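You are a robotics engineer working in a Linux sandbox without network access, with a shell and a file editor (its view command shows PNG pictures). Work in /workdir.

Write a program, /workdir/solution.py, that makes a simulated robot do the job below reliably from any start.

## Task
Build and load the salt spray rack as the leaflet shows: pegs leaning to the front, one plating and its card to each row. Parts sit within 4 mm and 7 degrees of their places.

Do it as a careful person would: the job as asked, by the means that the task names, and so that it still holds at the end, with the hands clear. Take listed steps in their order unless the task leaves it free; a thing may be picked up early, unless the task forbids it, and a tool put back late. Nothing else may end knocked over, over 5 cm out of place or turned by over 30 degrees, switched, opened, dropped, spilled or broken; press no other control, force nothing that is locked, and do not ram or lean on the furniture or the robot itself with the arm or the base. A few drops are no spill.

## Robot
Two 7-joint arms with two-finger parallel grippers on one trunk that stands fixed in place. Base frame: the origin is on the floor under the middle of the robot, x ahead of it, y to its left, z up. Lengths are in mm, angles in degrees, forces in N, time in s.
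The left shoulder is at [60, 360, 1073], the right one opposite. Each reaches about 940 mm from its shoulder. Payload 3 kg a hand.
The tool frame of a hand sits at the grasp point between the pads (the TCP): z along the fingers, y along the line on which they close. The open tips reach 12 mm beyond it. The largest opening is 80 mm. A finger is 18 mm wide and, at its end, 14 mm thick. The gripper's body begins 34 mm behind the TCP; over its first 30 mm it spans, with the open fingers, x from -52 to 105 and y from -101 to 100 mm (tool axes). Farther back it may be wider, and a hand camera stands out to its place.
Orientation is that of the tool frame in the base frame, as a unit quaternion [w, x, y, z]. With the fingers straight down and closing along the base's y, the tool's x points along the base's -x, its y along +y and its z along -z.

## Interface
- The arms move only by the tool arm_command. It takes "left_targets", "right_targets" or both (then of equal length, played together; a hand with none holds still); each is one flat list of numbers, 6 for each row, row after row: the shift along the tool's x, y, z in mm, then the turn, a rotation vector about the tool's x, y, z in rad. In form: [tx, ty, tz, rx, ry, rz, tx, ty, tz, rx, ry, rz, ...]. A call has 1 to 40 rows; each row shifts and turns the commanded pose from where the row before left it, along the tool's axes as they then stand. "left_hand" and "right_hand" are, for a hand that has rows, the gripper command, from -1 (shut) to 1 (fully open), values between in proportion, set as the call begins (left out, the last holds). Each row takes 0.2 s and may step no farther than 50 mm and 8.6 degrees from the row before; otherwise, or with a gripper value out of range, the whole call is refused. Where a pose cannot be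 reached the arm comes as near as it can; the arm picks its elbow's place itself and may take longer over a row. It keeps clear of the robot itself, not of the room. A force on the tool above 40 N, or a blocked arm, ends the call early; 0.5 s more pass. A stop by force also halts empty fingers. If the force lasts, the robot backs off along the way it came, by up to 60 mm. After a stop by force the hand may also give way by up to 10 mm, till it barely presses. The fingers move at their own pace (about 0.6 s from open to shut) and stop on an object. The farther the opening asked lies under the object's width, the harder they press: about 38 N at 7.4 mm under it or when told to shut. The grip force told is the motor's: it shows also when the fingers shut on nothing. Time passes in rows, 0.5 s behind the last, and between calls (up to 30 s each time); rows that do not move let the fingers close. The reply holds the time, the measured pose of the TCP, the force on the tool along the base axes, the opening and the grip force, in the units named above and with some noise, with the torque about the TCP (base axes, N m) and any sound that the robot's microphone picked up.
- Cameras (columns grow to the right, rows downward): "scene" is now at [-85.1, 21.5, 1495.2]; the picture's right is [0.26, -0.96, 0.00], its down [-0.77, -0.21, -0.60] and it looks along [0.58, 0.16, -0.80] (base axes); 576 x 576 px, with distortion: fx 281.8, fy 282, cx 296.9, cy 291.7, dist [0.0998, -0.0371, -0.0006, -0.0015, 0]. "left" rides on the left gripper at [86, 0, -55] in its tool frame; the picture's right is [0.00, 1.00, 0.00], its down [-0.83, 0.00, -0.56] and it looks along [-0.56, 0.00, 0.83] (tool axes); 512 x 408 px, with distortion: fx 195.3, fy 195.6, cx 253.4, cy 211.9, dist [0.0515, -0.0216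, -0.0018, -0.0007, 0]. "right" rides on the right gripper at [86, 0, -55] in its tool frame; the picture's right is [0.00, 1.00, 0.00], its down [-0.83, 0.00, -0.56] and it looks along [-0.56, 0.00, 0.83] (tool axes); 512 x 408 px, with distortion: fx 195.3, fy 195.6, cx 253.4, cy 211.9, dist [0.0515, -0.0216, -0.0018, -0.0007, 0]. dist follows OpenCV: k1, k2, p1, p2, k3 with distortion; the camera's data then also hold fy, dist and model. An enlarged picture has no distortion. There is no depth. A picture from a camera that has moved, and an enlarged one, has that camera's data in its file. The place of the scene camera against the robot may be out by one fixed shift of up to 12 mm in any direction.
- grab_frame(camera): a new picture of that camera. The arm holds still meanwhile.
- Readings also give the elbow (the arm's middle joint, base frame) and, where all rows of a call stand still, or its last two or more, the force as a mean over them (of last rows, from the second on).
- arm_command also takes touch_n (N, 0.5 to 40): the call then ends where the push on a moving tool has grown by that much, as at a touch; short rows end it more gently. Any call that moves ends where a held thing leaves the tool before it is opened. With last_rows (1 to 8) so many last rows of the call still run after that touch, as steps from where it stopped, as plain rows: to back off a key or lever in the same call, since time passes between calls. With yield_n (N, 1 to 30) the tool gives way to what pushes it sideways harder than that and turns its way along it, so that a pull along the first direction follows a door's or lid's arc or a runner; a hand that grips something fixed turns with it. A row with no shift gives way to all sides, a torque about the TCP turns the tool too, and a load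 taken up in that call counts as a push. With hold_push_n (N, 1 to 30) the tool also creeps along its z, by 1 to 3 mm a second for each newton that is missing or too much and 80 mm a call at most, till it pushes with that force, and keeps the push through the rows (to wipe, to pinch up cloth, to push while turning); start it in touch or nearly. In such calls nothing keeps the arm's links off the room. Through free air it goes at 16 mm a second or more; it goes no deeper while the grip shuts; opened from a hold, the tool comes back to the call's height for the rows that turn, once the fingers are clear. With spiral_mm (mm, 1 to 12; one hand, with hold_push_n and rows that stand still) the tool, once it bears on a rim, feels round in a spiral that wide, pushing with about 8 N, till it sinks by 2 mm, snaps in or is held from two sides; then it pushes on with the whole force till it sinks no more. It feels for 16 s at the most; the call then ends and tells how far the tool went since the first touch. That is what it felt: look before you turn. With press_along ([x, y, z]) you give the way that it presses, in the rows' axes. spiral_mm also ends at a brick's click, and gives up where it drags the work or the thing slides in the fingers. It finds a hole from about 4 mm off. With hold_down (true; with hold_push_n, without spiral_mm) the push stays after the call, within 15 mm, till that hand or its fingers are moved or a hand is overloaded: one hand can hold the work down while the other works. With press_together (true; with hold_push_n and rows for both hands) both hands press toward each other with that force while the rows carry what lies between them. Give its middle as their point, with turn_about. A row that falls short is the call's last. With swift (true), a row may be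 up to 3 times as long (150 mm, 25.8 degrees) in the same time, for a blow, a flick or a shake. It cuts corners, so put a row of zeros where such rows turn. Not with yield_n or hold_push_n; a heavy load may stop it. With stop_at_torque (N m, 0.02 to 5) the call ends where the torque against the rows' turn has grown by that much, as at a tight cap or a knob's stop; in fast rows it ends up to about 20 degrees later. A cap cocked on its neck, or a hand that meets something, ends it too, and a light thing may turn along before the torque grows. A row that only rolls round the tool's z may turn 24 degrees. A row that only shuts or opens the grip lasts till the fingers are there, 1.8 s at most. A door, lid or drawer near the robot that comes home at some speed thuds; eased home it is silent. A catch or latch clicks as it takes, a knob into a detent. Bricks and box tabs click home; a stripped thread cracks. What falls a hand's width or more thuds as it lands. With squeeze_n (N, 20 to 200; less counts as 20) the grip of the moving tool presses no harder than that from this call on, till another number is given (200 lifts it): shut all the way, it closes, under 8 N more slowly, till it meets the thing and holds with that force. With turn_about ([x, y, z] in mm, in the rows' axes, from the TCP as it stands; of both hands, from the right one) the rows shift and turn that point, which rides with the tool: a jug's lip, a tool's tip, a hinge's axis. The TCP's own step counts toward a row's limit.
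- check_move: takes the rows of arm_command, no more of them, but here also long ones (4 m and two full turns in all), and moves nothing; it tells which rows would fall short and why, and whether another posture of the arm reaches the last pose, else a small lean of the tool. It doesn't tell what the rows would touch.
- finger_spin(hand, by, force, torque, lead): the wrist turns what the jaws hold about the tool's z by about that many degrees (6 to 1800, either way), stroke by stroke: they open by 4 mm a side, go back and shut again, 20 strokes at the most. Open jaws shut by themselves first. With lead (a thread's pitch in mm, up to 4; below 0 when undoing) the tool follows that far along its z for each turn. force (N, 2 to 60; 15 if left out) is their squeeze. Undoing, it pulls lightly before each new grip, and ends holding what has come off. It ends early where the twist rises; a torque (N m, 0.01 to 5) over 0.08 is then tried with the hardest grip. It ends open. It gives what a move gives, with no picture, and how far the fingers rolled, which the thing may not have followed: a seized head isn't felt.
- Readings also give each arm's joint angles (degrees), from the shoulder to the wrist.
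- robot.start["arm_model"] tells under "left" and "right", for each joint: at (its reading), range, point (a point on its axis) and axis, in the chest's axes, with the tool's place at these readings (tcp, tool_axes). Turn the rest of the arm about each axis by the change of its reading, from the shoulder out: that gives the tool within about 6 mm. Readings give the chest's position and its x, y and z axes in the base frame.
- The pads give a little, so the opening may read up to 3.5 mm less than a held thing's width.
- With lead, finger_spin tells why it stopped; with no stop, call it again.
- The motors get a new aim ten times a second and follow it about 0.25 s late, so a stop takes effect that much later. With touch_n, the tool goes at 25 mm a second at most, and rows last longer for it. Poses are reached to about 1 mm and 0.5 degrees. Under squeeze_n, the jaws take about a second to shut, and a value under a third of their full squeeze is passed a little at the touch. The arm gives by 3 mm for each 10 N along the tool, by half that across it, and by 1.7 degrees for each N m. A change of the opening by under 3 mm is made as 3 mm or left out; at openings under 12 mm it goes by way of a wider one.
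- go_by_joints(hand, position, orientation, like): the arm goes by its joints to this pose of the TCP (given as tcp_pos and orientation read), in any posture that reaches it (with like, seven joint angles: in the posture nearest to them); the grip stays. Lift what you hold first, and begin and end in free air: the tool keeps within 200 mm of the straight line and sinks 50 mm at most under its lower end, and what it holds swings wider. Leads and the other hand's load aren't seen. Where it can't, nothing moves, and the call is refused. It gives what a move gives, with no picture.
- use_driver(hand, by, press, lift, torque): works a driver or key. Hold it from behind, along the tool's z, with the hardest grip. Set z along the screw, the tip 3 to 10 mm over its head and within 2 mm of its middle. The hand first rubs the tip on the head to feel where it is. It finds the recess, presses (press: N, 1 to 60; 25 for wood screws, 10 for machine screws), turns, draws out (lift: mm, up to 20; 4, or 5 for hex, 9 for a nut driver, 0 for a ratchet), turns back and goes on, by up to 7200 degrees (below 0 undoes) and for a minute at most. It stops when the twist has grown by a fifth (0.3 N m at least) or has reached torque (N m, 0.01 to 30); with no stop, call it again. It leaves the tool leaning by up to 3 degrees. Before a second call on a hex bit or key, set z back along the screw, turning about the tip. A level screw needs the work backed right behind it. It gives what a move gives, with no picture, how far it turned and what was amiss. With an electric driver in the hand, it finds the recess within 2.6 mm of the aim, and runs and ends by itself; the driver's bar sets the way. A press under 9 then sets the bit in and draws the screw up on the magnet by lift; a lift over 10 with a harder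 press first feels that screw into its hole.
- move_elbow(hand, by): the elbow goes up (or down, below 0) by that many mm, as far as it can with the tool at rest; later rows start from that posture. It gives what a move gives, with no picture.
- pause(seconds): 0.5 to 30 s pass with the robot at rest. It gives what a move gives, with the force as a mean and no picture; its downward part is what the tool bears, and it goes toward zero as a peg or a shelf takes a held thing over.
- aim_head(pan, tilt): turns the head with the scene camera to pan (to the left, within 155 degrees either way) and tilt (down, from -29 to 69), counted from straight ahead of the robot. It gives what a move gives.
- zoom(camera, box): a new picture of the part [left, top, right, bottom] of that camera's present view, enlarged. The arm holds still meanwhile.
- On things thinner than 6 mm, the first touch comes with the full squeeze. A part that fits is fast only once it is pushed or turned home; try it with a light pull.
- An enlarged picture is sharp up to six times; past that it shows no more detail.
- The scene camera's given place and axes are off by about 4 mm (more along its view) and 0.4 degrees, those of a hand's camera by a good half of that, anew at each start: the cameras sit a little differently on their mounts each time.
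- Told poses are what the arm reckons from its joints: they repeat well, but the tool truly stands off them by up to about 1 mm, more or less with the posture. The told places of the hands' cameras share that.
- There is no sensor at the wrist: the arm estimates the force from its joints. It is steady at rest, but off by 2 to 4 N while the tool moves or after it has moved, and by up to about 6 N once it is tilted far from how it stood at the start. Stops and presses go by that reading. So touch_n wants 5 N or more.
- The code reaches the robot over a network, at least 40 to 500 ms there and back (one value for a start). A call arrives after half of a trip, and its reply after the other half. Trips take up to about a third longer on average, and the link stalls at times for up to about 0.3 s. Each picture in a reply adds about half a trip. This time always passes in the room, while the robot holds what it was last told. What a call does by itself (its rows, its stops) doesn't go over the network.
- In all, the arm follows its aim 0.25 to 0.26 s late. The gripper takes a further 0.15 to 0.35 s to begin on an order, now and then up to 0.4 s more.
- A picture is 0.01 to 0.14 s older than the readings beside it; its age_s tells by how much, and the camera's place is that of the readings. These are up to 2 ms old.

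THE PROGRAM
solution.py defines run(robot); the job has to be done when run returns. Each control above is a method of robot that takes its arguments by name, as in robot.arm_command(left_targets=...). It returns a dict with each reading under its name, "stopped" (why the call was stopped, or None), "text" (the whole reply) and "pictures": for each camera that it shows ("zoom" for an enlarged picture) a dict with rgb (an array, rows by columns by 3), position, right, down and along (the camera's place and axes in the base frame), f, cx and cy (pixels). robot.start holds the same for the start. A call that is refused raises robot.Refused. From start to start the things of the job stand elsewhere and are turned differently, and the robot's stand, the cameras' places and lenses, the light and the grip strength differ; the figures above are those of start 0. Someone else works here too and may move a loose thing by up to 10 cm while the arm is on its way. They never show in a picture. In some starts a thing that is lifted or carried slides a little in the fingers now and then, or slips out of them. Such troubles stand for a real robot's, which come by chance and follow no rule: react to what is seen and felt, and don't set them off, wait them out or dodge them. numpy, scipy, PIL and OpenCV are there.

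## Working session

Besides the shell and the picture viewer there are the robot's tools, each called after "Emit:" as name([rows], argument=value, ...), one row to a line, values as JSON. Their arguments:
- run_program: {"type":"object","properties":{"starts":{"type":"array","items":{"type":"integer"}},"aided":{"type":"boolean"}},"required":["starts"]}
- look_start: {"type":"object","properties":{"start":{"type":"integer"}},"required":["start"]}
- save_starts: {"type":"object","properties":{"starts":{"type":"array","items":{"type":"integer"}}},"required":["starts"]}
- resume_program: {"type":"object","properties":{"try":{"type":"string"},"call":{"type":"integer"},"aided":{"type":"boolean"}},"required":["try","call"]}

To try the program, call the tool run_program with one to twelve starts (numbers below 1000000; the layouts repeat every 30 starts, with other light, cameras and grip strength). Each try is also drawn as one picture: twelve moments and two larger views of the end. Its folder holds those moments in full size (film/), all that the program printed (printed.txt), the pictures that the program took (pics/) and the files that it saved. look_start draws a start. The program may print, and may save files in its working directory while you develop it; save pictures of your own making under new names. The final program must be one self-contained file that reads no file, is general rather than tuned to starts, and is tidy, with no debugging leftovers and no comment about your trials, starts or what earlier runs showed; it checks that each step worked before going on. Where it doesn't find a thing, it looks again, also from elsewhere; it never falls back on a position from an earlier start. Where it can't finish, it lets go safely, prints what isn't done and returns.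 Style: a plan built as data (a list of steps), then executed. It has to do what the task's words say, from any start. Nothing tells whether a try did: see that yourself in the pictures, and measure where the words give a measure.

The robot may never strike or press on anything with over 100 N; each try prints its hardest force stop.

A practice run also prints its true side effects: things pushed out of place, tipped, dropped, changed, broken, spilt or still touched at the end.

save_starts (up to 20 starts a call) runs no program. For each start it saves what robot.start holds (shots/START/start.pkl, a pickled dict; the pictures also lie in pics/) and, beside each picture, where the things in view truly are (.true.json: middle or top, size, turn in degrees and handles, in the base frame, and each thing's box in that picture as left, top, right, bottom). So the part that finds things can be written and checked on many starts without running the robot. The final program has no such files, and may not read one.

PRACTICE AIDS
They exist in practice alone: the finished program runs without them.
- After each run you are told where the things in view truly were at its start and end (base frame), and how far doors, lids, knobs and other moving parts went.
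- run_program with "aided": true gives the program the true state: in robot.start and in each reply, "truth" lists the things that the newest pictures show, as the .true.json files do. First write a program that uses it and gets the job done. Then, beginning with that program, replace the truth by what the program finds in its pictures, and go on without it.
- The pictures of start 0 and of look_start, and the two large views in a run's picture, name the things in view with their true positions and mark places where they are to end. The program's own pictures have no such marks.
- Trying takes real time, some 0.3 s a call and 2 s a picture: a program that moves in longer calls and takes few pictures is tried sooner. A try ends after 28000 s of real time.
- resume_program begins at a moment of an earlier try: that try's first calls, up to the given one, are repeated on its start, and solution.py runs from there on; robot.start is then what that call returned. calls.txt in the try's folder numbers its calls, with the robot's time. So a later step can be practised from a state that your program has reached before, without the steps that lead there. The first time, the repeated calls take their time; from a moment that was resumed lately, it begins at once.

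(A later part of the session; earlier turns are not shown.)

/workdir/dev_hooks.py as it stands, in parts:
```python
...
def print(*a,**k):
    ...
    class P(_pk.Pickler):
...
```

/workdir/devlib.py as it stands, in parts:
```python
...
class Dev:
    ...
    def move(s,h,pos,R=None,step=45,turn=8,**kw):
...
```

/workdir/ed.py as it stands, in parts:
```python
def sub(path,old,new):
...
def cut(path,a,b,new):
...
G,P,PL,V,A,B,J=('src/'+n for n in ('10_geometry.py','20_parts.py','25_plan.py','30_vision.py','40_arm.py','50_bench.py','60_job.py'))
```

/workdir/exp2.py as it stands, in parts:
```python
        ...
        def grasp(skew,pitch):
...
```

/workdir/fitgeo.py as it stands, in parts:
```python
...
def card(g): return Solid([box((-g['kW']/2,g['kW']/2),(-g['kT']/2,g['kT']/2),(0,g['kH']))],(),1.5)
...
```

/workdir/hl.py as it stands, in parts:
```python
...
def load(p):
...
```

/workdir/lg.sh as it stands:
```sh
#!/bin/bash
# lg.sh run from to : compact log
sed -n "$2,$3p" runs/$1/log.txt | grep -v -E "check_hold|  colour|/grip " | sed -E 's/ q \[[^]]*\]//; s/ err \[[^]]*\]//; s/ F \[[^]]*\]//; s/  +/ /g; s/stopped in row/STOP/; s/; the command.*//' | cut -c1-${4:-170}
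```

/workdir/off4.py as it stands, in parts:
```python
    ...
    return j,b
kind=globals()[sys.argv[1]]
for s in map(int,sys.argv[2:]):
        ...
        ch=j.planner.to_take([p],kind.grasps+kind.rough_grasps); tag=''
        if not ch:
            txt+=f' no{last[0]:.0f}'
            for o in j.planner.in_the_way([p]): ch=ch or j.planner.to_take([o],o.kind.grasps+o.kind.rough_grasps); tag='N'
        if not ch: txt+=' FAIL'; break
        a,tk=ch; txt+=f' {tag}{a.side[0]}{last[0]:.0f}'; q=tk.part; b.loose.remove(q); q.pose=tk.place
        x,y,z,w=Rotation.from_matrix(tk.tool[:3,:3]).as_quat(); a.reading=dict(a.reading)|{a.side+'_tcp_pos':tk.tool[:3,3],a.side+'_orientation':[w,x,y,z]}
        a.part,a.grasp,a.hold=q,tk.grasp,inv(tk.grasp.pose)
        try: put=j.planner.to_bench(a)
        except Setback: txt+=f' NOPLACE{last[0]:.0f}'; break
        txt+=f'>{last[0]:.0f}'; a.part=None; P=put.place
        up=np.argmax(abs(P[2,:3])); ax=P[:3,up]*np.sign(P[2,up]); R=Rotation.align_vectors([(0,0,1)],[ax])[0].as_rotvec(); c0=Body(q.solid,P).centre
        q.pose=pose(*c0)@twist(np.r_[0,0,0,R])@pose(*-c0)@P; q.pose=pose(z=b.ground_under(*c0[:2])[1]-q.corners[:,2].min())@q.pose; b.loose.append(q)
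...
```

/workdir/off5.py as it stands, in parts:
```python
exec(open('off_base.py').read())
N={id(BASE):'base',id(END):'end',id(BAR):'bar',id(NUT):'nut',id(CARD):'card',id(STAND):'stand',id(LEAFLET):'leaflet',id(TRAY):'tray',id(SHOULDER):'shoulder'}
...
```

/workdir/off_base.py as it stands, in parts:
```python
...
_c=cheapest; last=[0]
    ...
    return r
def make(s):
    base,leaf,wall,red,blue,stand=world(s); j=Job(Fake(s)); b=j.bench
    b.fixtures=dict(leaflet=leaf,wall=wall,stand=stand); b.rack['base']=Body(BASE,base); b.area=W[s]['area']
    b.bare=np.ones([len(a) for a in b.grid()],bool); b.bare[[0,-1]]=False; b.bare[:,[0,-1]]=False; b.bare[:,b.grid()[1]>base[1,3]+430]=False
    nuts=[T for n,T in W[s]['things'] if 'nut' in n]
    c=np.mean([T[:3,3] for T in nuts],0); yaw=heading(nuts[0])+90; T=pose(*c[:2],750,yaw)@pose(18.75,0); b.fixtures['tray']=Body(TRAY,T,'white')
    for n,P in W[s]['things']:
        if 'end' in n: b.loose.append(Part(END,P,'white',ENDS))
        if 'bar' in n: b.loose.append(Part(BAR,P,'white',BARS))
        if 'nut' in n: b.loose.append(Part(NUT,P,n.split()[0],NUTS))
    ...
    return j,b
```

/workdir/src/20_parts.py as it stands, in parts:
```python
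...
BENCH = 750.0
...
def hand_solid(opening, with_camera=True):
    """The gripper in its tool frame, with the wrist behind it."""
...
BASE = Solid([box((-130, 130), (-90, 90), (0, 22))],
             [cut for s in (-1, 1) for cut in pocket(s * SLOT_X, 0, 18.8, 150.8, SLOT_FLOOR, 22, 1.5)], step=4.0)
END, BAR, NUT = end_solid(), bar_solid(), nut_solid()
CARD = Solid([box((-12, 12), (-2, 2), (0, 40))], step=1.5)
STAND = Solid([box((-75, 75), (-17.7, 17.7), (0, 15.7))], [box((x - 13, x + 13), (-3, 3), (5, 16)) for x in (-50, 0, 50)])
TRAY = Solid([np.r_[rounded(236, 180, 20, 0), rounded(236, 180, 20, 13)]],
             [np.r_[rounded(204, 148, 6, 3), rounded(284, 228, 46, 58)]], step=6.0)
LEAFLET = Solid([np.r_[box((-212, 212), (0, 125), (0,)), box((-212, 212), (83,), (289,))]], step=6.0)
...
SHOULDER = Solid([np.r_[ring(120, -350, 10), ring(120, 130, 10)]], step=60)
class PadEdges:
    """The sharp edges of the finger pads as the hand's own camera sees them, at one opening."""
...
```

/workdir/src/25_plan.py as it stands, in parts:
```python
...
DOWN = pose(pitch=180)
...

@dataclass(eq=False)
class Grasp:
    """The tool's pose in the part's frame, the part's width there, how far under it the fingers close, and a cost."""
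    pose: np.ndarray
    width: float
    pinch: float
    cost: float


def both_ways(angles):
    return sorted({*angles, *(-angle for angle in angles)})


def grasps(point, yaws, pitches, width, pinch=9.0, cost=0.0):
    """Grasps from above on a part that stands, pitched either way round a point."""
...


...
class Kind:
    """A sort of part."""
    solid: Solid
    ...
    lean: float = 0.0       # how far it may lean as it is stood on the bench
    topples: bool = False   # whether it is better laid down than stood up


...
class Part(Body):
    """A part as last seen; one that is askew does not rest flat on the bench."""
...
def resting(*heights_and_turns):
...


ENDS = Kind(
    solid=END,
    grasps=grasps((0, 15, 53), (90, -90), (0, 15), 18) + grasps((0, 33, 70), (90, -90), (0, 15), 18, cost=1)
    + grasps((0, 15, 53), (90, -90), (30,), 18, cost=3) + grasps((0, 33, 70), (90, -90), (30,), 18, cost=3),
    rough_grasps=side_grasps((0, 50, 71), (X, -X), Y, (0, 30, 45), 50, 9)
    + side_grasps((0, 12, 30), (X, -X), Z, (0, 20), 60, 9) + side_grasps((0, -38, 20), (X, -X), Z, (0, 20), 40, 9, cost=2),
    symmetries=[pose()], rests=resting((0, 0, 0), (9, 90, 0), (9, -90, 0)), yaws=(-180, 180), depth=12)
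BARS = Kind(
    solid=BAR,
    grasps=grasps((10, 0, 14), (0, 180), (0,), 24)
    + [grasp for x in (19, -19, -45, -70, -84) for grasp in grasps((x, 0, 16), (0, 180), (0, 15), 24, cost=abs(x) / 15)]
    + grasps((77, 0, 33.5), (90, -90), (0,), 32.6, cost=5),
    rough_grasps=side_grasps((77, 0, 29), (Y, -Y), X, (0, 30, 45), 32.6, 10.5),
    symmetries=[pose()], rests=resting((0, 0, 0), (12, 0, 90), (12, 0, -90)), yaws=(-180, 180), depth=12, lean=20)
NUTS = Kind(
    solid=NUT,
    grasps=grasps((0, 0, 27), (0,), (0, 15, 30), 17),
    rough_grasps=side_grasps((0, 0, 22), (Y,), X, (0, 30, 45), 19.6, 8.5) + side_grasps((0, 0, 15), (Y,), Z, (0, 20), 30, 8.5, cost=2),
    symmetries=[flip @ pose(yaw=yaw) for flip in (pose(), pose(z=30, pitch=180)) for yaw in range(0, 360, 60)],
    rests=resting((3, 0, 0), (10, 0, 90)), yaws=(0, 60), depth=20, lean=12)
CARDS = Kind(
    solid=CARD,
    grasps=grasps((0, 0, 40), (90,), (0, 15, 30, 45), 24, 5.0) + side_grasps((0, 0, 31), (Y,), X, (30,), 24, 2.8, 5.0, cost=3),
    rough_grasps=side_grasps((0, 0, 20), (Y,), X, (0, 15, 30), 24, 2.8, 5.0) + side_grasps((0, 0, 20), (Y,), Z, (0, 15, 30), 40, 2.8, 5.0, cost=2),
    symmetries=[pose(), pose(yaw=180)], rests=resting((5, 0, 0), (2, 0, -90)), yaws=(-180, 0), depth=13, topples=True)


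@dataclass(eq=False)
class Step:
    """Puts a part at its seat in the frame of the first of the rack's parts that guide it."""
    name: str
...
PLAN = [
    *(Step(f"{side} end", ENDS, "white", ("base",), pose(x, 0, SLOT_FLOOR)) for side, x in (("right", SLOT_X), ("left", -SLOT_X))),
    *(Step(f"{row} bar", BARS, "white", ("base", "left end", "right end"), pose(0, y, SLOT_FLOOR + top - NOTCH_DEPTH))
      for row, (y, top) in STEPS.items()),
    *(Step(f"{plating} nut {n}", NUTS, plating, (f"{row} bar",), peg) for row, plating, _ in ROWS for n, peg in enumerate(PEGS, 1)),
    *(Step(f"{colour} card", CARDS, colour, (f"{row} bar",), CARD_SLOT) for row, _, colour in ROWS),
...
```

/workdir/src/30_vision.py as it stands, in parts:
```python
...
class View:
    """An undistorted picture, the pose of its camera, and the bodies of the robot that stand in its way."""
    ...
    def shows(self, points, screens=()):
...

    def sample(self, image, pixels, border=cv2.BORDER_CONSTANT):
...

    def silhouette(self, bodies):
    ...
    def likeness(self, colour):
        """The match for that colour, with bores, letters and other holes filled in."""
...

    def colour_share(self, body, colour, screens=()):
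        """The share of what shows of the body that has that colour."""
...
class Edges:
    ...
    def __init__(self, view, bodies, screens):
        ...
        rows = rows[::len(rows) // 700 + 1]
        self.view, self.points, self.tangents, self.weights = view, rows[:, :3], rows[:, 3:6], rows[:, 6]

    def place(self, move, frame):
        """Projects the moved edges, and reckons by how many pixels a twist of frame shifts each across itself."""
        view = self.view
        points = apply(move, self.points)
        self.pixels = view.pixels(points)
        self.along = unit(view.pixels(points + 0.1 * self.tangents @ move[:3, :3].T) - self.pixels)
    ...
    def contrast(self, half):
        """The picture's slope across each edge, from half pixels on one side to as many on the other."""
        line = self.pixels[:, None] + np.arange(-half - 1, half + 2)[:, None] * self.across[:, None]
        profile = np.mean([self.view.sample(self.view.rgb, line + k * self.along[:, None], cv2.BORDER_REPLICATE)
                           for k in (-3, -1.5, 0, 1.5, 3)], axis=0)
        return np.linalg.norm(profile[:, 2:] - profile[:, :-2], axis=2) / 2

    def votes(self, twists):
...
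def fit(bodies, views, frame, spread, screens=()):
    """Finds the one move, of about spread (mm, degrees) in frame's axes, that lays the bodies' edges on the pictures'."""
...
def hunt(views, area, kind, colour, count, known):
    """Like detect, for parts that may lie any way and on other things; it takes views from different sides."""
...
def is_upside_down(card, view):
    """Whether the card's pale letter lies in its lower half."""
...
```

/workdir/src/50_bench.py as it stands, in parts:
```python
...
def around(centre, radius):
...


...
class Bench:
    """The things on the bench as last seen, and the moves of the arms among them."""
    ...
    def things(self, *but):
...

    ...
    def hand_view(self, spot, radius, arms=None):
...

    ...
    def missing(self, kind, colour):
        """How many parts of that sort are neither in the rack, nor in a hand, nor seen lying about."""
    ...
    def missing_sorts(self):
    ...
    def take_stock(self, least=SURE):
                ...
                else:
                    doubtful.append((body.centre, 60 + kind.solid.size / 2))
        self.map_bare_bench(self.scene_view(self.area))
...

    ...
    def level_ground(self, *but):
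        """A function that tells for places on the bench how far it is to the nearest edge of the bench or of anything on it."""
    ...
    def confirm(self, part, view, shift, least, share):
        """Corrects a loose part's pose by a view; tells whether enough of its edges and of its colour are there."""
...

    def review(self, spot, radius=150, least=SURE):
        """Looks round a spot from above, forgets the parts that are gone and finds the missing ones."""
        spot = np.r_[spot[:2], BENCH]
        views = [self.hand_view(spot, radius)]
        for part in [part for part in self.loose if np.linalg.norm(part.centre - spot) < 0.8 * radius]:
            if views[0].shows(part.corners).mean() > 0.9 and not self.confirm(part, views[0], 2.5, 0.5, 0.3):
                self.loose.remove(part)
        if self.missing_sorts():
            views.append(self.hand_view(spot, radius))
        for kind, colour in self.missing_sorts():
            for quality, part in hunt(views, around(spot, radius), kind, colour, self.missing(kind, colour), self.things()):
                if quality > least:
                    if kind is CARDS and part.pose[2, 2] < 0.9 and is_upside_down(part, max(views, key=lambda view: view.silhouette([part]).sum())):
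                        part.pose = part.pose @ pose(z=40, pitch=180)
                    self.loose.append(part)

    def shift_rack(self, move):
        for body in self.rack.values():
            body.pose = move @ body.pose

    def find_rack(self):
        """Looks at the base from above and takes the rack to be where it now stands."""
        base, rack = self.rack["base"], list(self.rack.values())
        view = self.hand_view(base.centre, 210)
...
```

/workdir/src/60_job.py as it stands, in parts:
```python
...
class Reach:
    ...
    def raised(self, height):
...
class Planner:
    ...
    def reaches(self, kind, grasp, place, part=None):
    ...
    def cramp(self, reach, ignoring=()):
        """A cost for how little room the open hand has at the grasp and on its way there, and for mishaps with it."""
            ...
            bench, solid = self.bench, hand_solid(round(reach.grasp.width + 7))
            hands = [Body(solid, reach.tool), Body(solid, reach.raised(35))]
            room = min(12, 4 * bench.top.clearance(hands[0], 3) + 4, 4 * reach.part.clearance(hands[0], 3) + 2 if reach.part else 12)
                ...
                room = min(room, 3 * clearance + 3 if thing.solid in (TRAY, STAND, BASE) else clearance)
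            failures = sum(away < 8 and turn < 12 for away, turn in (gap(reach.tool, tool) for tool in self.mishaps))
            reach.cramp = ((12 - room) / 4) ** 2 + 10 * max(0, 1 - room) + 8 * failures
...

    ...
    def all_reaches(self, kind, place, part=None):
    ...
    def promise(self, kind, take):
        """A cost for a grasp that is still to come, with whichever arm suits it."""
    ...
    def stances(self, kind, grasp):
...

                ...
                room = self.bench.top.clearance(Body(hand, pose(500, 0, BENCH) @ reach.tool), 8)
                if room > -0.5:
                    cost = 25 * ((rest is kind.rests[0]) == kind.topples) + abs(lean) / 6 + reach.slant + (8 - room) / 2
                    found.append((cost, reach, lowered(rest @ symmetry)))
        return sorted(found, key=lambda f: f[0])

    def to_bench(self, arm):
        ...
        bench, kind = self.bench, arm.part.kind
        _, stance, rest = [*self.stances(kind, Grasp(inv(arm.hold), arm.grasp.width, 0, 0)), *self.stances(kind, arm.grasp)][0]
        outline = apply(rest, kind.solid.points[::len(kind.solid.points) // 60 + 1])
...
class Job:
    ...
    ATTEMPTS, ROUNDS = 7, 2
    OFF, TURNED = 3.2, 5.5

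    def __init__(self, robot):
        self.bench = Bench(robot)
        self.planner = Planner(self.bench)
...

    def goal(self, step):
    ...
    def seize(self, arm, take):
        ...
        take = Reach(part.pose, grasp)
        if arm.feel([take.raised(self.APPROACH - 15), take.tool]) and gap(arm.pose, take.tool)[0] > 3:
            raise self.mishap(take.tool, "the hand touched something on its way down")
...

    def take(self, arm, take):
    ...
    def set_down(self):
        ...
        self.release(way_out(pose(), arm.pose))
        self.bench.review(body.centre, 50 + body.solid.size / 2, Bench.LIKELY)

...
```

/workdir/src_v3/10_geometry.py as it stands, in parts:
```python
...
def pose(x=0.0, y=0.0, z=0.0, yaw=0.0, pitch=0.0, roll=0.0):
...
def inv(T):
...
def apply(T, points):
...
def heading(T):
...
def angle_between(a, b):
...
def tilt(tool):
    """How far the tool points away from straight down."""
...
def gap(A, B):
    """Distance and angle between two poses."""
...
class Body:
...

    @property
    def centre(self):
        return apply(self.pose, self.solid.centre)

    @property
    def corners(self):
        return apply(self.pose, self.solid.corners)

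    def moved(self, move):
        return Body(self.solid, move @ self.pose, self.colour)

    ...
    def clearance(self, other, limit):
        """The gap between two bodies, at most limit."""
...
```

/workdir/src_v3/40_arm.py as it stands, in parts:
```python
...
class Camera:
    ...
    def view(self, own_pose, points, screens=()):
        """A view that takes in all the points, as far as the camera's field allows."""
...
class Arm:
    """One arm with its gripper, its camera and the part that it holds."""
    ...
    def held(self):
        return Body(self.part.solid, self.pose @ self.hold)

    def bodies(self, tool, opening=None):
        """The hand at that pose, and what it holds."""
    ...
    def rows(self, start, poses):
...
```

```bash
cd /workdir && cat > off6.py <<'EOF'
exec(open('off_base.py').read())
for s in map(int,sys.argv[1:]):
    j,b=make(s); b.loose=[p for p in b.loose if p.kind is CARDS and p.colour!='green']
    for st in PLAN[:-2]: b.rack[st.name]=Part(st.kind.solid,j.goal(st),st.colour,st.kind)
    stand=b.fixtures['stand']; group=[stand,*b.loose]; card=b.loose[0]; P=j.planner; edge=b.level_ground(*b.things())
    def tight(move):
        takes=[(t.grasp.cost+t.slant,t) for g in CARDS.grasps for t in P.reaches(CARDS,g,move@card.pose)]
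        return _c(takes,lambda t:P.cramp(t,group),1)[0][0]
    def free(body): return all(body.clearance(t,4)>=4 for t in b.things(*group)) and edge(body.corners[:,:2]).min()>0
    p=tight(pose()); txt=f'{s} yaw {heading(stand.pose):.0f} now {p:.0f}'
    if p>4:
        R=[]
        for x,y,yaw in itertools.product((0,-14,-28,-40),(0,-14,-28,-40),(-22,-11,0,11,22)):
            if np.hypot(x,y)<43:
                m=pose(x,y)@stand.pose@pose(yaw=yaw)@inv(stand.pose)
                if free(stand.moved(m)): R.append((round(tight(m),1),x,y,yaw))
        txt+=' '+str([tuple(map(float,r)) for r in sorted(R)[:5]]).replace('.0','')
    print(txt,flush=True)
EOF
(timeout 550 python3 off6.py $(seq 0 14) > o1.txt &  timeout 550 python3 off6.py $(seq 15 29) > o2.txt; wait); cat o1.txt o2.txt
```

```text
0 yaw -72 now 0
1 yaw -106 now 487 [(0.7, -28, -28, 22), (0.9, -40, -14, 22), (1.4, -28, -14, 22), (1.7, -40, 0, 22), (2, -28, 0, 22)]
2 yaw -71 now 63 [(0, -28, -28, 0), (0, -14, -40, 11), (0, -14, -28, 11), (0, 0, -40, 11), (0, 0, -40, 22)]
3 yaw -94 now 364 [(0.4, -40, -14, 22), (0.4, -40, 0, 22), (0.8, -28, -14, 22), (1.4, -28, 0, 22), (2.4, -40, -14, 11)]
4 yaw -112 now 174 [(0, -28, -28, 0), (0, -28, -28, 11), (0, -28, -28, 22), (0, -14, -40, 11), (0, -14, -40, 22)]
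5 yaw -103 now 507 [(0.4, -40, -14, 22), (0.6, -40, 0, 22), (1.4, -28, -28, 22), (1.7, -28, -14, 22), (2.5, -28, 0, 22)]
6 yaw -88 now 1
7 yaw -70 now 0
8 yaw -81 now 67 [(0, -40, -14, 11), (0, -40, 0, 11), (0, -28, -14, 11), (0, -28, -14, 22), (0, -28, 0, 22)]
9 yaw -98 now 7 [(0, -14, -14, -11), (0, -14, -14, 0), (0, -14, -14, 11), (0, 0, -14, 0), (0, 0, -14, 11)]
10 yaw -90 now 3
11 yaw -59 now 0
12 yaw -91 now 3
13 yaw -91 now 7 [(7.5, 0, -28, 0), (7.5, 0, -14, 0), (7.5, 0, 0, 0), (63.1, 0, -28, -11), (63.1, 0, 0, -11)]
14 yaw -66 now 0
15 yaw -78 now 0
16 yaw -93 now 10 [(0, -28, -28, 11), (0, -28, -14, 11), (0, -28, 0, 11), (0, -14, -40, 11), (0, -14, -40, 22)]
17 yaw -80 now 0
18 yaw -88 now 0
19 yaw -80 now 0
20 yaw -96 now 7 [(0, 0, -14, -22), (0, 0, -14, -11), (0, 0, -14, 0), (0, 0, -14, 11), (0, 0, 0, 11)]
21 yaw -111 now 465 [(0, -40, -14, 22), (0, -40, 0, 22), (0.4, -28, -14, 22), (0.4, -28, 0, 22), (2.1, -14, -14, 22)]
22 yaw -69 now 2
23 yaw -102 now 470 [(0, -40, -14, 22), (0, -40, 0, 22), (0.1, -28, -14, 22), (0.4, -40, -14, 11), (0.4, -40, 0, 11)]
24 yaw -68 now 0
25 yaw -122 now 341 [(2.8, -14, -40, 0), (6.7, -14, -40, -11), (22.2, -14, -40, 22), (41.3, -28, -28, 22), (41.8, -14, -40, 11)]
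26 yaw -88 now 133 [(0, -40, -14, 22), (0, -40, 0, 22), (0, -28, -28, 22), (0.4, -40, -14, 11), (0.4, -28, -14, 22)]
27 yaw -91 now 109 [(0, -14, 0, 22), (0.4, -28, 0, 11), (0.7, 0, 0, 22), (1.6, -14, 0, 11), (4.7, 0, 0, 11)]
28 yaw -81 now 15 [(0, -40, -14, 11), (0, -40, -14, 22), (0, -40, 0, 22), (0, -28, -14, 22), (0, -28, 0, 22)]
29 yaw -81 now 0
```

```bash
cd /workdir && sed -n 266,290p src/30_vision.py; cat ed.py; cat runs/022_start3/pics/200_zoom.json 2>/dev/null || (ls runs/022_start3/pics | sed -n 200,204p)
```

```text
def hunt(views, area, kind, colour, count, known):
    """Like detect, for parts that may lie any way and on other things; it takes views from different sides."""
    def rate(body, support):
        shown = [view for view in views if view.shows(body.corners, known).mean() > 0.3]
        fills = [view.colour_share(body, colour, known) - view.colour_spill(body, colour, known) for view in shown]
        return (support + sum(fills) / max(len(fills), 1.3)) / 2
    rests = [pose(z=height) @ rest for rest in kind.rests for height in (0, 45)]
    sights, rated = [(view, area) for view in views], []
    for _, body, view in shortlist(sights, kind.solid, colour, rests, (-180, 180), known, 2 * count + 8):
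        if body.corners[:, 2].min() < BENCH + 20:
            result = settle(body, views, 3.0, 400 / kind.solid.size, known, lift=1.5)
            part = Part(kind.solid, result.move @ body.pose, colour, kind)
            rated.append((rate(part, result.support) + 0.04, part))
        for spread in ((3, 3, 14, 14, 14, 8), (2, 2, 5, 8, 8, 5)):
            ray = Rotation.align_vectors([view.eye - body.centre], [(0, 0, 1)])[0].as_rotvec()
            result = fit([body], views, twist(np.r_[body.centre, ray]), spread, known)
            body = body.moved(result.move)
        if body.corners[:, 2].min() > BENCH - 4:
            rated.append((rate(body, result.support), Part(kind.solid, body.pose, colour, kind, askew=True)))
    return best_apart(rated, known, count)


def is_upside_down(card, view):
    """Whether the card's pale letter lies in its lower half."""
def sub(path,old,new):
    s=open(path).read(); assert s.count(old)==1,(path,old,s.count(old)); open(path,'w').write(s.replace(old,new))
def cut(path,a,b,new):
    s=open(path).read(); i=s.index(a); j=s.index(b,i); open(path,'w').write(s[:i]+new+s[j:])
G,P,PL,V,A,B,J=('src/'+n for n in ('10_geometry.py','20_parts.py','25_plan.py','30_vision.py','40_arm.py','50_bench.py','60_job.py'))
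{"position": [404.1, -119.3, 898.5], "right": [0.9989, 0.0479, 0.0033], "down": [0.0379, -0.8288, 0.5584], "along": [0.0296, -0.5576, -0.8296], "f": 979.7, "cx": 242.0, "cy": 209.8, "age_s": 0.077}
```

```bash
cd /workdir && cat > t9.py <<'EOF'
exec(open('hl.py').read())
import time
for f in sys.argv[1:]:
    views,area,kind,colour,count,known,tr=load(f)
    for extra in ([],resting((8,0,55))):
        k=Kind(**{**kind.__dict__,'rests':kind.rests+extra}); t=time.time()
        r=hunt(views,area,k,colour,count,known)
        print(f,len(extra),[(round(q,2),p.askew,p.centre,round(angle_between(p.pose[:3,2],(0,0,1)))) for q,p in r],round(time.time()-t,1))
EOF
python3 t9.py runs/022_start25/h110.pkl runs/022_start25/h243.pkl runs/022_start4/h240.pkl runs/022_start4/h241.pkl; grep -n "black nut 4" runs/022_start25/log.txt | tail -3; ./lg.sh 022_start25 930 965 170
```

```text
runs/022_start25/h110.pkl 0 [(np.float64(0.73), True, array([ 510.83, -101.52,  764.37]), 27)] 4.4
runs/022_start25/h110.pkl 1 [(np.float64(0.75), True, array([508.82, -99.2 , 771.58]), 39)] 8.2
runs/022_start25/h243.pkl 0 [(np.float64(0.91), True, array([ 310.96, -158.28,  762.42]), 93)] 3.9
runs/022_start25/h243.pkl 1 [(np.float64(0.91), True, array([ 310.96, -158.28,  762.42]), 93)] 7.4
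runs/022_start4/h240.pkl 0 [(np.float64(0.62), False, array([ 442.43, -129.67,  768.35]), 0)] 4.7
runs/022_start4/h240.pkl 1 [(np.float64(0.9), True, array([ 442.64, -136.81,  757.99]), 84)] 8.6
runs/022_start4/h241.pkl 0 [(np.float64(0.81), True, array([ 445.02, -132.65,  763.38]), 89)] 6.3
runs/022_start4/h241.pkl 1 [(np.float64(0.81), True, array([ 445.02, -132.65,  763.38]), 89)] 13.2
348:>>> black nut 4: no grasp has room and reach
997:>>> black nut 4: 1.3 mm and 0.2 degrees from its place
1015:>>> black nut 4: 0.8 mm and 0.1 degrees from its place
 fit#351 measure bar [-0.3 0.2 1.1 -0. 0. 0.1] sup 0.89 f 535
 fit#352 measure nut [-0.6 0.4 -1. 0.4 0.3 -0.1] sup 0.91 f 535
>>> gold nut 4: 1.2 mm and 0.5 degrees from its place
 fit#353 measure bar [-0.2 0.5 0.7 0. 0.1 0.1] sup 0.88 f 417
 fit#354 measure card [ 0.2 -0.4 -0.2 0.1 -0.1 -0.4] sup 0.94 f 417
>>> red card: 0.5 mm and 0.4 degrees from its place
 costs [556.2 557.9 563.3 564.1 564.7]
 to_seat None 0.5s
 costs [ 66.3 67. 69.6 70.6 148.5]
 to_take right [ 512.8 -101.1 780.5 -11.4 -7.3 179.9] tilt 7 w 19.6 cramp 60.9 2.1s
909s r seize/travel/go 14 [ 513.2 -100.6 844.8] w 80.0 0.0 
 fit#355 sight nut [-2.9 0.2 3.8 -0.5 -3.6 0.2] sup 0.92 f 980
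914s r take/seize/feel 14 [ 509.2 -100.5 784.2] w 27.0 0.1 
 fit#356 sight nut [ 0.4 -0.1 1.1 0.2 0.9 0. ] sup 0.89 f 980
916s r take/lift/go 2 [ 508.4 -100.4 819.2] w 19.1 16.9 
 costs [3. 3.3 3.5 3.8 3.8]
 costs [3. 3.3 3.5 3.8 3.8]
 to_bench [ 449.9 -132. 781.9 -0. -45.8 -180. ] tilt 46 w 19.6 cramp 0.0 9.0s
923s r set_down/travel/go 7 [ 450.3 -132.1 817. ] w 19.1 16.4 
927s r move_aside/set_down/feel 16 [ 450. -131.9 782. ] w 19.1 15.7 STOP 14 (right hand): the force on the tool changed by as much as was asked
930s r set_down/release/go 3 [ 450.2 -131.5 831.5] w 26.1 0.1 
932s r park/new/unwind 7 [ 450.1 -130.6 1110.7] w 26.1 0.1 
935s r unwind [ 329.1 -700.7 1130.4] elbow [184.0, -284.0, 1365.2] [28.2, -329.9, 1397.1] 
942s r overlook/travel/go 32 [ 447.9 -129.6 900.1] w 26.1 0.1 
```

```bash
cd /workdir && cp -r src src_v4 && python3 - <<'EOF'
exec(open('ed.py').read())
sub(V,'''        self.view, self.points, self.tangents, self.weights = view, rows[:, :3], rows[:, 3:6], rows[:, 6]
''','''        self.view, self.points, self.tangents, self.weights = view, rows[:, :3], rows[:, 3:6], rows[:, 6]
        self.colour, self.covered = bodies[0].colour, {}
        if len(rows) and bodies[0].solid is CARD and view.focal > 4 * np.linalg.norm(bodies[0].centre - view.eye):
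            self.place(pose(), pose())
            mask = view.silhouette(bodies).astype(np.float32)
            self.covered = {side: view.sample(mask, (self.pixels + side * self.across)[:, None]) > 0.5 for side in (-4, 4)}
''')
sub(V,'''        """The picture's slope across each edge, from half pixels on one side to as many on the other."""
''','''        """The picture's slope across each edge, within half pixels of it; a card's edges count only where they bound its colour."""
''')
sub(V,'''        return np.linalg.norm(profile[:, 2:] - profile[:, :-2], axis=2) / 2
''','''        slope = np.linalg.norm(profile[:, 2:] - profile[:, :-2], axis=2) / 2
        for side, covered in self.covered.items():
            alike = self.view.sample(self.view.likeness(self.colour), line[:, 1:-1] + side * self.across[:, None])
            slope *= np.where(covered, alike, 1 - 0.8 * alike)
        return slope
''')
sub(A,'''        return Body(self.part.solid, self.pose @ self.hold)

    def bodies''','''        return Body(self.part.solid, self.pose @ self.hold, self.part.colour)

    def bodies''')
EOF
cat > t10.py <<'EOF'
exec(open('hl.py').read())
import json
run,s=sys.argv[1],int(sys.argv[2]); st=pickle.load(open(f'shots/{s%30}/start.pkl','rb'))
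class F: start=st
pics=[]
for f in sorted(glob.glob(f'runs/{run}/pics/*_zoom.json')):
    d=json.load(open(f)); d['file']=f[:-4]+'png'; pics.append(d)
def img(d): d['rgb']=cv2.imread(d['file'])[...,::-1]; return d
white=np.array([120.,126,129])
mounts={}
cal=[d for d in pics[:8] if abs(d['position'][1])>500 and d['position'][2]<1300]
for d in cal:
    a=Arm(F,'left' if d['position'][1]>0 else 'right'); v=View(img(d),a.mount,white)
    r=fit([Body(PadEdges(),np.eye(4))],[v],a.mount,(2.5,2.5,2.5,.05,.05,.3)); mounts[a.side]=inv(r.move)@a.mount; print(a.side,r.support)
side=sys.argv[3]; g=np.random.default_rng(0); ims=[]
for d in pics:
    if 660<d['f']<790 and int(d['file'].split('/')[-1][:3])>int(sys.argv[4]):
        v=View(img(d),mounts[side],white,[Body(hand_solid(23,False),pose())])
        hold=inv(CARDS.grasps[3].pose); sh=[v.colour_share(Body(CARD,hold),c) for c in('red','green','blue')]
        if max(sh)<.7: continue
        col=('red','green','blue')[np.argmax(sh)]; txt=f"{d['file'][-12:-9]} {col}"
        for k in range(4):
            h=hold if k==0 else pose(g.normal()*1.5,0,g.normal()*2.5,pitch=g.normal()*5)@hold
            slides = (0.15, 0.15, 0.15, 0.2, 0.2, 0.2), (0.2, 0.15, 5, 0.2, 1, 0.2), (4, 0.15, 5, 0.2, 6, 0.2), (4, 1, 5, 4, 8, 8)
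            fits=[fit([Body(CARD,h,col)],[v],pose(),sp) for sp in slides]; b=max(fits,key=lambda f:f.support-.08*fits.index(f))
            H=b.move@h; txt+=f' | {fits.index(b)} {b.support:.2f} {H[:3,3].round(1)} p{np.degrees(np.arctan2(H[0,2],-H[2,2])):.0f}'
        print(txt.replace('  ',' '))
EOF
python3 t10.py 022_start3 3 right 125; python3 t10.py 022_start4 4 right 130
```

```text
right 0.975
left 0.99375
408 green | 3 0.58 [ 1.7 2.8 39.7] p1 | 0 0.36 [ 2.2 0. 39.5] p-3 | 3 0.58 [ 0.8 -2. 40.9] p-0 | 3 0.66 [ 1.2 -2. 40.4] p0
428 blue | 3 0.64 [ 0.4 -3.2 41.2] p0 | 3 0.65 [ 0.5 -3.2 41. ] p0 | 3 0.63 [-0.9 2. 42.8] p-1 | 3 0.66 [-0.  1.8 41.7] p-0
470 blue | 3 0.94 [-1.3 1.3 38.9] p2 | 3 0.92 [-1.3 1.3 39. ] p2 | 3 0.94 [-1.2 1.3 38.9] p2 | 3 0.92 [-1.3 1.4 38.9] p2
473 blue | 3 0.90 [-1.1 1.3 38.8] p2 | 3 0.92 [-1.2 1.3 38.9] p2 | 3 0.90 [-1.2 1.3 39. ] p2 | 3 0.89 [-1.1 1.3 38.9] p2
477 blue | 3 0.89 [-0.7 1.3 39.3] p1 | 3 0.91 [-0.7 1.3 39.4] p1 | 3 0.90 [-0.6 1.3 39.2] p1 | 3 0.90 [-0.7 1.3 39.3] p1
489 blue | 3 0.94 [-1.5 1.4 38.7] p2 | 3 0.95 [-1.6 1.4 38.8] p2 | 3 0.94 [-1.5 1.4 38.7] p2 | 3 0.95 [-1.5 1.4 38.8] p2
492 blue | 3 0.93 [-1.2 1.3 38.4] p3 | 3 0.96 [-1.3 1.4 38.5] p3 | 3 0.94 [-1.2 1.3 38.3] p3 | 3 0.93 [-1.2 1.3 38.5] p3
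496 blue | 3 0.97 [-1.2 1.2 38.6] p3 | 3 0.99 [-1.2 1.2 38.6] p3 | 3 0.99 [-1.2 1.2 38.5] p3 | 3 0.97 [-1.3 1.2 38.7] p2
right 0.98125
left 0.91875
546 red | 0 0.84 [-0.1 -0.2 40. ] p0 | 2 0.91 [-0.8 -0.2 40.2] p2 | 1 0.92 [-0.4 -0.2 40.1] p1 | 1 0.91 [ 0. -0.2 39.3] p3
549 red | 1 0.90 [-0.9 -0.2 40.4] p1 | 2 0.92 [-0.6 -0.2 40. ] p2 | 2 0.92 [-0.6 -0.2 40. ] p2 | 2 0.91 [-0.5 -0.2 39.9] p2
567 blue | 1 0.92 [-1. -0. 41.] p1 | 1 0.93 [-0.7 -0. 40.6] p2 | 2 0.93 [-0.9 -0. 40.8] p2 | 1 0.93 [-0.5 -0.1 40.2] p3
570 blue | 1 0.87 [-0.9 -0. 40.9] p1 | 1 0.87 [-1.6 0. 41.7] p0 | 1 0.87 [-1.8 0. 41.9] p1 | 2 0.87 [-0.7 -0. 40.5] p2
```

```bash
cd /workdir && python3 - <<'EOF'
exec(open('ed.py').read())
cut(PL,'@dataclass(eq=False)\nclass Grasp:','def both_ways','''@dataclass(eq=False)
class Grasp:
    """A way to hold a part."""
    pose: np.ndarray        # of the tool, in the part's frame
    width: float            # of the part there
    pinch: float = 9.0      # how far under that width the fingers close
    cost: float = 0.0
    slack: float = 0.0      # how far above its pose the ground may stop the hand


''')
cut(PL,'def grasps(','@dataclass(eq=False)\nclass Kind','''def grasps(point, yaws, pitches, width, **more):
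    """Grasps from above on a part that stands, pitched either way round a point."""
    return [Grasp(pose(*point, yaw) @ DOWN @ pose(pitch=pitch), width, **more) for yaw in yaws for pitch in both_ways(pitches)]


def side_grasps(point, ups, closing, pitches, width, depth, slack=4.0, **more):
    """Grasps on a part that lies with one of these axes up; the fingertips reach that deep under the point."""
    found = []
    for up, sign, pitch in itertools.product(ups, (1, -1), both_ways(pitches)):
        frame, slant = pose(*point), np.radians(abs(pitch))
        frame[:3, :3] = np.c_[sign * np.cross(closing, up), sign * np.array(closing), up]
        back = 12 + (9 * np.sin(slant) - depth) / np.cos(slant)
        found.append(Grasp(frame @ DOWN @ pose(pitch=pitch) @ pose(z=-back), width, slack=slack, **more))
    return found


def flat_pinches(height, closing, pitches, width, cost):
    """Grasps by the edges on a card that lies flat, with the fingertips right down on the ground."""
    return side_grasps((0, 0, height), (Y,), closing, pitches, width, 2.8, slack=3.0, pinch=5.0, cost=cost)


''')
sub(PL,'''    topples: bool = False   # whether it is better laid down than stood up
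''','''    wobble: float = 0.0     # a cost for standing it on the bench
    props: tuple = ()       # its ways to lie against other things
''')
cut(PL,'ENDS = Kind(','@dataclass(eq=False)\nclass Step','''ENDS = Kind(
    solid=END,
    grasps=grasps((0, 15, 53), (90, -90), (0, 15), 18) + grasps((0, 33, 70), (90, -90), (0, 15), 18, cost=1)
    + grasps((0, 15, 53), (90, -90), (30,), 18, cost=3) + grasps((0, 33, 70), (90, -90), (30,), 18, cost=3),
    rough_grasps=side_grasps((0, 50, 71), (X, -X), Y, (0, 30, 45), 50, 8)
    + side_grasps((0, 12, 30), (X, -X), Z, (0, 20), 60, 8) + side_grasps((0, -38, 20), (X, -X), Z, (0, 20), 40, 8, cost=2),
    symmetries=[pose()], rests=resting((0, 0, 0), (9, 90, 0), (9, -90, 0)), yaws=(-180, 180), depth=12)
BARS = Kind(
    solid=BAR,
    grasps=grasps((10, 0, 14), (0, 180), (0,), 24)
    + [grasp for x in (19, -19, -45, -70, -84) for grasp in grasps((x, 0, 16), (0, 180), (0, 15), 24, cost=abs(x) / 15)]
    + grasps((77, 0, 33.5), (90, -90), (0,), 32.6, cost=5),
    rough_grasps=side_grasps((77, 0, 29), (Y, -Y), X, (0, 30, 45), 32.6, 9.5),
    symmetries=[pose()], rests=resting((0, 0, 0), (12, 0, 90), (12, 0, -90)), yaws=(-180, 180), depth=12, lean=20)
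NUTS = Kind(
    solid=NUT,
    grasps=grasps((0, 0, 27), (0,), (0, 15, 30), 17, slack=3.0),
    rough_grasps=side_grasps((0, 0, 22), (Y,), X, (0, 30, 45), 19.6, 7.5) + side_grasps((0, 0, 15), (Y,), Z, (0, 20), 30, 7.5, cost=2),
    symmetries=[flip @ pose(yaw=yaw) for flip in (pose(), pose(z=30, pitch=180)) for yaw in range(0, 360, 60)],
    rests=resting((3, 0, 0), (10, 0, 90)), yaws=(0, 60), depth=20, lean=12, props=resting((8, 0, 55)))
CARDS = Kind(
    solid=CARD,
    grasps=grasps((0, 0, 40), (90,), (0, 15, 30, 45), 24, pinch=5.0)
    + [grasp for grasp in flat_pinches(31, X, (30, 45), 24, cost=3) if tilt(grasp.pose) < 90],
    rough_grasps=flat_pinches(20, X, (0, 15, 30), 24, cost=0) + flat_pinches(20, Z, (0, 15, 30), 40, cost=2)
    + flat_pinches(7, X, (0, 15, 30), 24, cost=2) + flat_pinches(33, X, (0, 15), 24, cost=2),
    symmetries=[pose(), pose(yaw=180)], rests=resting((5, 0, 0), (2, 0, -90)), yaws=(-180, 0), depth=13, wobble=35, props=resting((2, 0, -55)))


''')
sub(V,'''    rests = [pose(z=height) @ rest for rest in kind.rests for height in (0, 45)]
''','''    rests = [*kind.rests, *kind.props, *(pose(z=45) @ rest for rest in kind.rests)]
''')
sub(V,'''        if body.corners[:, 2].min() < BENCH + 20:
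''','''        if body.corners[:, 2].min() < BENCH + 20 and np.abs(body.pose[2, :3]).max() > 0.99:
''')
cut(J,'''            hands = [Body(solid, reach.tool), Body(solid, reach.raised(35))]''','''            failures =''','''            hand, stopped, above = (Body(solid, reach.raised(height)) for height in (0, reach.grasp.slack, 35))
            room = min(12, 4 * bench.top.clearance(stopped, 3) + 4, 4 * reach.part.clearance(hand, 3) + 2 if reach.part else 12)
            for thing in [*bench.shoulders, *bench.things(reach.part, *ignoring)]:
                is_ground = thing.solid in (TRAY, STAND, BASE)
                clearance = min(body.clearance(thing, 12) for body in (stopped if is_ground else hand, above))
                room = min(room, 3 * clearance + 3 if is_ground else clearance)
''')
sub(J,'''                if room > -0.5:
                    cost = 25 * ((rest is kind.rests[0]) == kind.topples) + abs(lean) / 6 + reach.slant + (8 - room) / 2
''','''                if room > -1.5:
                    cost = (kind.wobble if rest is kind.rests[0] else 25) + abs(lean) / 6 + reach.slant + (8 - room) / 2
''')
sub(J,"Grasp(inv(arm.hold), arm.grasp.width, 0, 0)","Grasp(inv(arm.hold), arm.grasp.width, slack=arm.grasp.slack)")
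sub(J,"and gap(arm.pose, take.tool)[0] > 3:","and gap(arm.pose, take.tool)[0] > 3 + grasp.slack:")
sub(J,'''        slides = (0.15, 0.15, 0.15, 0.2, 0.2, 0.2), (0.2, 0.15, 5, 0.2, 1, 0.2), (4, 0.15, 5, 0.2, 6, 0.2), (4, 1, 5, 4, 8, 8)
        fits = [fit([arm.held], [view], arm.pose, spread) for spread in slides]
        best = max(fits, key=lambda f: f.support - 0.08 * fits.index(f))
''','''        fits = [fit([arm.held], [view], arm.pose, spread) for spread in self.SLIDES]
        best = max(fits, key=lambda f: f.support - 0.06 * fits.index(f))
''')
sub(J,'''    OFF, TURNED = 3.2, 5.5
''','''    OFF, TURNED = 3.2, 5.5
    SLIDES = ((0.15, 0.15, 0.15, 0.2, 0.2, 0.2), (0.2, 0.15, 5, 0.2, 1, 0.2), (0.2, 0.3, 5, 3, 4, 4),
              (4, 0.15, 5, 0.2, 6, 0.2), (4, 1, 5, 4, 8, 8))
''')
# closer look
cut(B,'''    def review(self, spot''','''    def shift_rack''','''    def review(self, spot, radius=150, least=SURE):
        """Looks round a spot from above, forgets the parts that are gone and finds the missing ones, at last from close by."""
        spot = np.r_[spot[:2], BENCH]
        views = [self.hand_view(spot, radius)]
        for part in [part for part in self.loose if np.linalg.norm(part.centre - spot) < 0.8 * radius]:
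            if views[0].shows(part.corners).mean() > 0.9 and not self.confirm(part, views[0], 2.5, 0.5, 0.3):
                self.loose.remove(part)
        if self.missing_sorts():
            views.append(self.hand_view(spot, radius))
        distant = []
        for kind, colour in self.missing_sorts():
            for quality, part in hunt(views, around(spot, radius), kind, colour, self.missing(kind, colour), self.things()):
                if radius > part.span + 25 and 0.45 < quality < 0.92:
                    distant.append(part)
                elif quality > least:
                    if kind is CARDS and part.pose[2, 2] < 0.9 and is_upside_down(part, max(views, key=lambda view: view.silhouette([part]).sum())):
                        part.pose = part.pose @ pose(z=40, pitch=180)
                    self.loose.append(part)
        for part in distant:
            if self.missing(part.kind, part.colour) > 0:
                self.review(part.centre, part.span, least)

''')
sub(G,'''    def moved(self, move):''','''    @property
    def span(self):
        """The radius of a close look at it."""
        return 40 + self.solid.size / 2

    def moved(self, move):''')
sub(B,"doubtful.append((body.centre, 60 + kind.solid.size / 2))","doubtful.append((body.centre, body.span + 20))")
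sub(J,"self.bench.review(body.centre, 50 + body.solid.size / 2, Bench.LIKELY)","self.bench.review(body.centre, body.span, Bench.LIKELY)")
EOF
sed -i 's/^def make(s):/def make(s):/; ' off4.py; python3 - <<'EOF'
s=open('/workdir/off4.py').read()
s="exec(open('off_base.py').read())\n"+s[s.index('kind=globals()'):]
open('/workdir/off4.py','w').write(s)
EOF
(timeout 560 python3 off4.py NUTS 0 1 2 3 4 5 > o1.txt & timeout 560 python3 off4.py CARDS 0 1 2 3 4 5 > o2.txt; wait); cat o1.txt o2.txt
```

```text
0 [152,11] r10>1 seat7 | [180,11] r39>13 l14>3 seat6 | [147,11] l34>6 l8>3 seat7 57s
1 [101,11] no161 FAIL | [235,11] no159 FAIL | [161,11] r33>8 r9>6 seat8 37s
2 [79,11] no160 FAIL | [123,11] l36>16 l9>10 seat5 | [113,11] l34>7 r9>3 seat6 45s
3 [212,8] no277 FAIL | [179,11] l11>5 seat7 | [119,11] r11>1 seat5 15s
4 [121,11] l13>5 seat6 | [147,11] r38>13 l13>4 seat6 | [221,11] no159 FAIL 38s
5 [135,11] l9>2 seat9 | [143,11] r36>12 l12>4 seat7 | [99,11] l9>2 seat6 36s
0 [320,2] r36>13 seat29 | [327,18] r38>10 seat29 | [355,18] r34>11 seat27 29s
1 [319,2] no210 FAIL | [393,2] no231 Nr2>6 no229 FAIL | [414,2] no542 FAIL 5s
2 [384,18] r37>13 seat28 | [418,2] no411 Nr2>6 no410 FAIL | [422,2] no459 FAIL 11s
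3 [408,18] no96 FAIL | [383,18] r50>12 seat26 | [319,2] r31>11 seat26 16s
4 [346,2] no307 FAIL | [370,2] no233 FAIL | [337,2] no211 Nr2>5 no209 FAIL 5s
5 [374,18] r34>11 seat31 | [399,18] no372 FAIL | [326,2] r39>11 seat27 17s
```

```bash
cd /workdir && python3 - <<'EOF'
s=open('off4.py').read()
s=s.replace("""        if not ch: txt+=' FAIL'; break""","""        if not ch:
            txt+=' FAIL'
            if WHY:
                P=j.planner; best=_c([(P.promise(kind,t),t) for t in P.all_reaches(kind,p.pose,p)],P.cramp,2)
                for c_,t in best:
                    h=Body(hand_solid(round(t.grasp.width+7)),t.tool)
                    txt+=f'\\n    {c_:.0f} w{t.grasp.width} tilt {tilt(t.tool):.0f} '+str(sorted((round(float(h.clearance(o,12)),1),N.get(id(o.solid),'wall')) for o in b.things())[:3])
                txt+=' rel tray '+str(apply(inv(b.fixtures['tray'].pose),p.centre).round())+' rel stand '+str(apply(inv(b.fixtures['stand'].pose),p.centre).round())+'\\n'
            break""")
s=s.replace("kind=globals()","import os; WHY=os.environ.get('WHY')\nN={id(BASE):'base',id(END):'end',id(BAR):'bar',id(NUT):'nut',id(CARD):'card',id(STAND):'stand',id(LEAFLET):'leaflet',id(TRAY):'tray',id(SHOULDER):'shoulder'}\nkind=globals()")
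open('off4.py','w').write(s)
EOF
(WHY=1 timeout 560 python3 off4.py NUTS 1 3 > o1.txt & WHY=1 timeout 560 python3 off4.py CARDS 1 2 4 > o2.txt; wait); cat o1.txt o2.txt
```

```text
1 [101,11] no161 FAIL
    159 w30 tilt 0 [(-8.0, 'tray'), (2.5, 'nut'), (12.0, 'bar')]
    159 w30 tilt 0 [(-8.0, 'tray'), (2.5, 'nut'), (12.0, 'bar')] rel tray [-67.  61.  11.] rel stand [  11. -273.   11.]
 | [235,11] no159 FAIL
    157 w19.6 tilt 0 [(-8.0, 'tray'), (3.7, 'nut'), (7.8, 'nut')]
    157 w19.6 tilt 0 [(-8.0, 'tray'), (3.7, 'nut'), (7.8, 'nut')] rel tray [68. 36. 11.] rel stand [   4. -136.   11.]
 | [161,11] r33>8 r9>6 seat8 39s
3 [212,8] no277 FAIL
    275 w19.6 tilt 0 [(-11.0, 'tray'), (3.5, 'end'), (3.7, 'nut')]
    275 w19.6 tilt 0 [(-11.0, 'tray'), (3.7, 'nut'), (12.0, 'bar')] rel tray [ 69. 109.   8.] rel stand [-133. -192.    8.]
 | [179,11] l11>5 seat7 | [119,11] r11>1 seat5 17s
1 [319,2] no210 FAIL
    208 w24 tilt 0 [(-6.5, 'stand'), (-0.5, 'tray'), (3.5, 'card')]
    209 w24 tilt 0 [(-6.8, 'tray'), (-6.5, 'stand'), (3.5, 'card')] rel tray [158. -80.   2.] rel stand [ 98. -22.   2.]
 | [393,2] no231 Nr2>6 no229 FAIL
    228 w24 tilt 30 [(-14.0, 'wall'), (-0.3, 'tray'), (3.5, 'card')]
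    253 w24 tilt 30 [(-14.0, 'wall'), (-0.3, 'tray'), (3.5, 'card')] rel tray [231. -53.   2.] rel stand [55. 43.  2.]
 | [414,2] no542 FAIL
    540 w40 tilt 0 [(-31.3, 'leaflet'), (-21.1, 'wall'), (3.5, 'card')]
    704 w40 tilt 30 [(-45.1, 'leaflet'), (-7.2, 'card'), (-3.8, 'tray')] rel tray [246.  58.   2.] rel stand [-57.  32.   2.]
 6s
2 [384,18] r37>13 seat28 | [418,2] no411 Nr2>6 no410 FAIL
    409 w24 tilt 0 [(-27.3, 'wall'), (-24.2, 'leaflet'), (3.5, 'card')]
    522 w24 tilt 0 [(-34.5, 'leaflet'), (-14.7, 'wall'), (1.7, 'tray')] rel tray [250.  18.   2.] rel stand [-14.  62.   2.]
 | [422,2] no459 FAIL
    457 w40 tilt 30 [(-30.2, 'wall'), (-20.1, 'leaflet'), (2.0, 'tray')]
    473 w40 tilt 30 [(-30.2, 'wall'), (-20.1, 'leaflet'), (2.0, 'tray')] rel tray [254.  13.   2.] rel stand [-7. 65.  2.]
 11s
4 [346,2] no307 FAIL
    305 w40 tilt 15 [(-19.5, 'wall'), (-16.5, 'leaflet'), (-6.1, 'stand')]
    313 w40 tilt 15 [(-19.5, 'wall'), (-16.5, 'leaflet'), (-6.1, 'stand')] rel tray [189.  20.   2.] rel stand [-39. -42.   2.]
 | [370,2] no233 FAIL
    230 w24 tilt 15 [(-14.6, 'leaflet'), (-14.0, 'wall'), (-4.9, 'tray')]
    311 w24 tilt 0 [(-20.3, 'wall'), (-17.2, 'leaflet'), (-1.5, 'tray')] rel tray [222.  79.   2.] rel stand [-105.  -43.    2.]
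 | [337,2] no211 Nr2>5 no209 FAIL
    208 w40 tilt 0 [(-6.7, 'stand'), (-1.2, 'tray'), (3.5, 'card')]
    212 w40 tilt 0 [(-6.8, 'tray'), (-6.7, 'stand'), (3.5, 'card')] rel tray [177.   1.   2.] rel stand [-16. -43.   2.]
 6s
```

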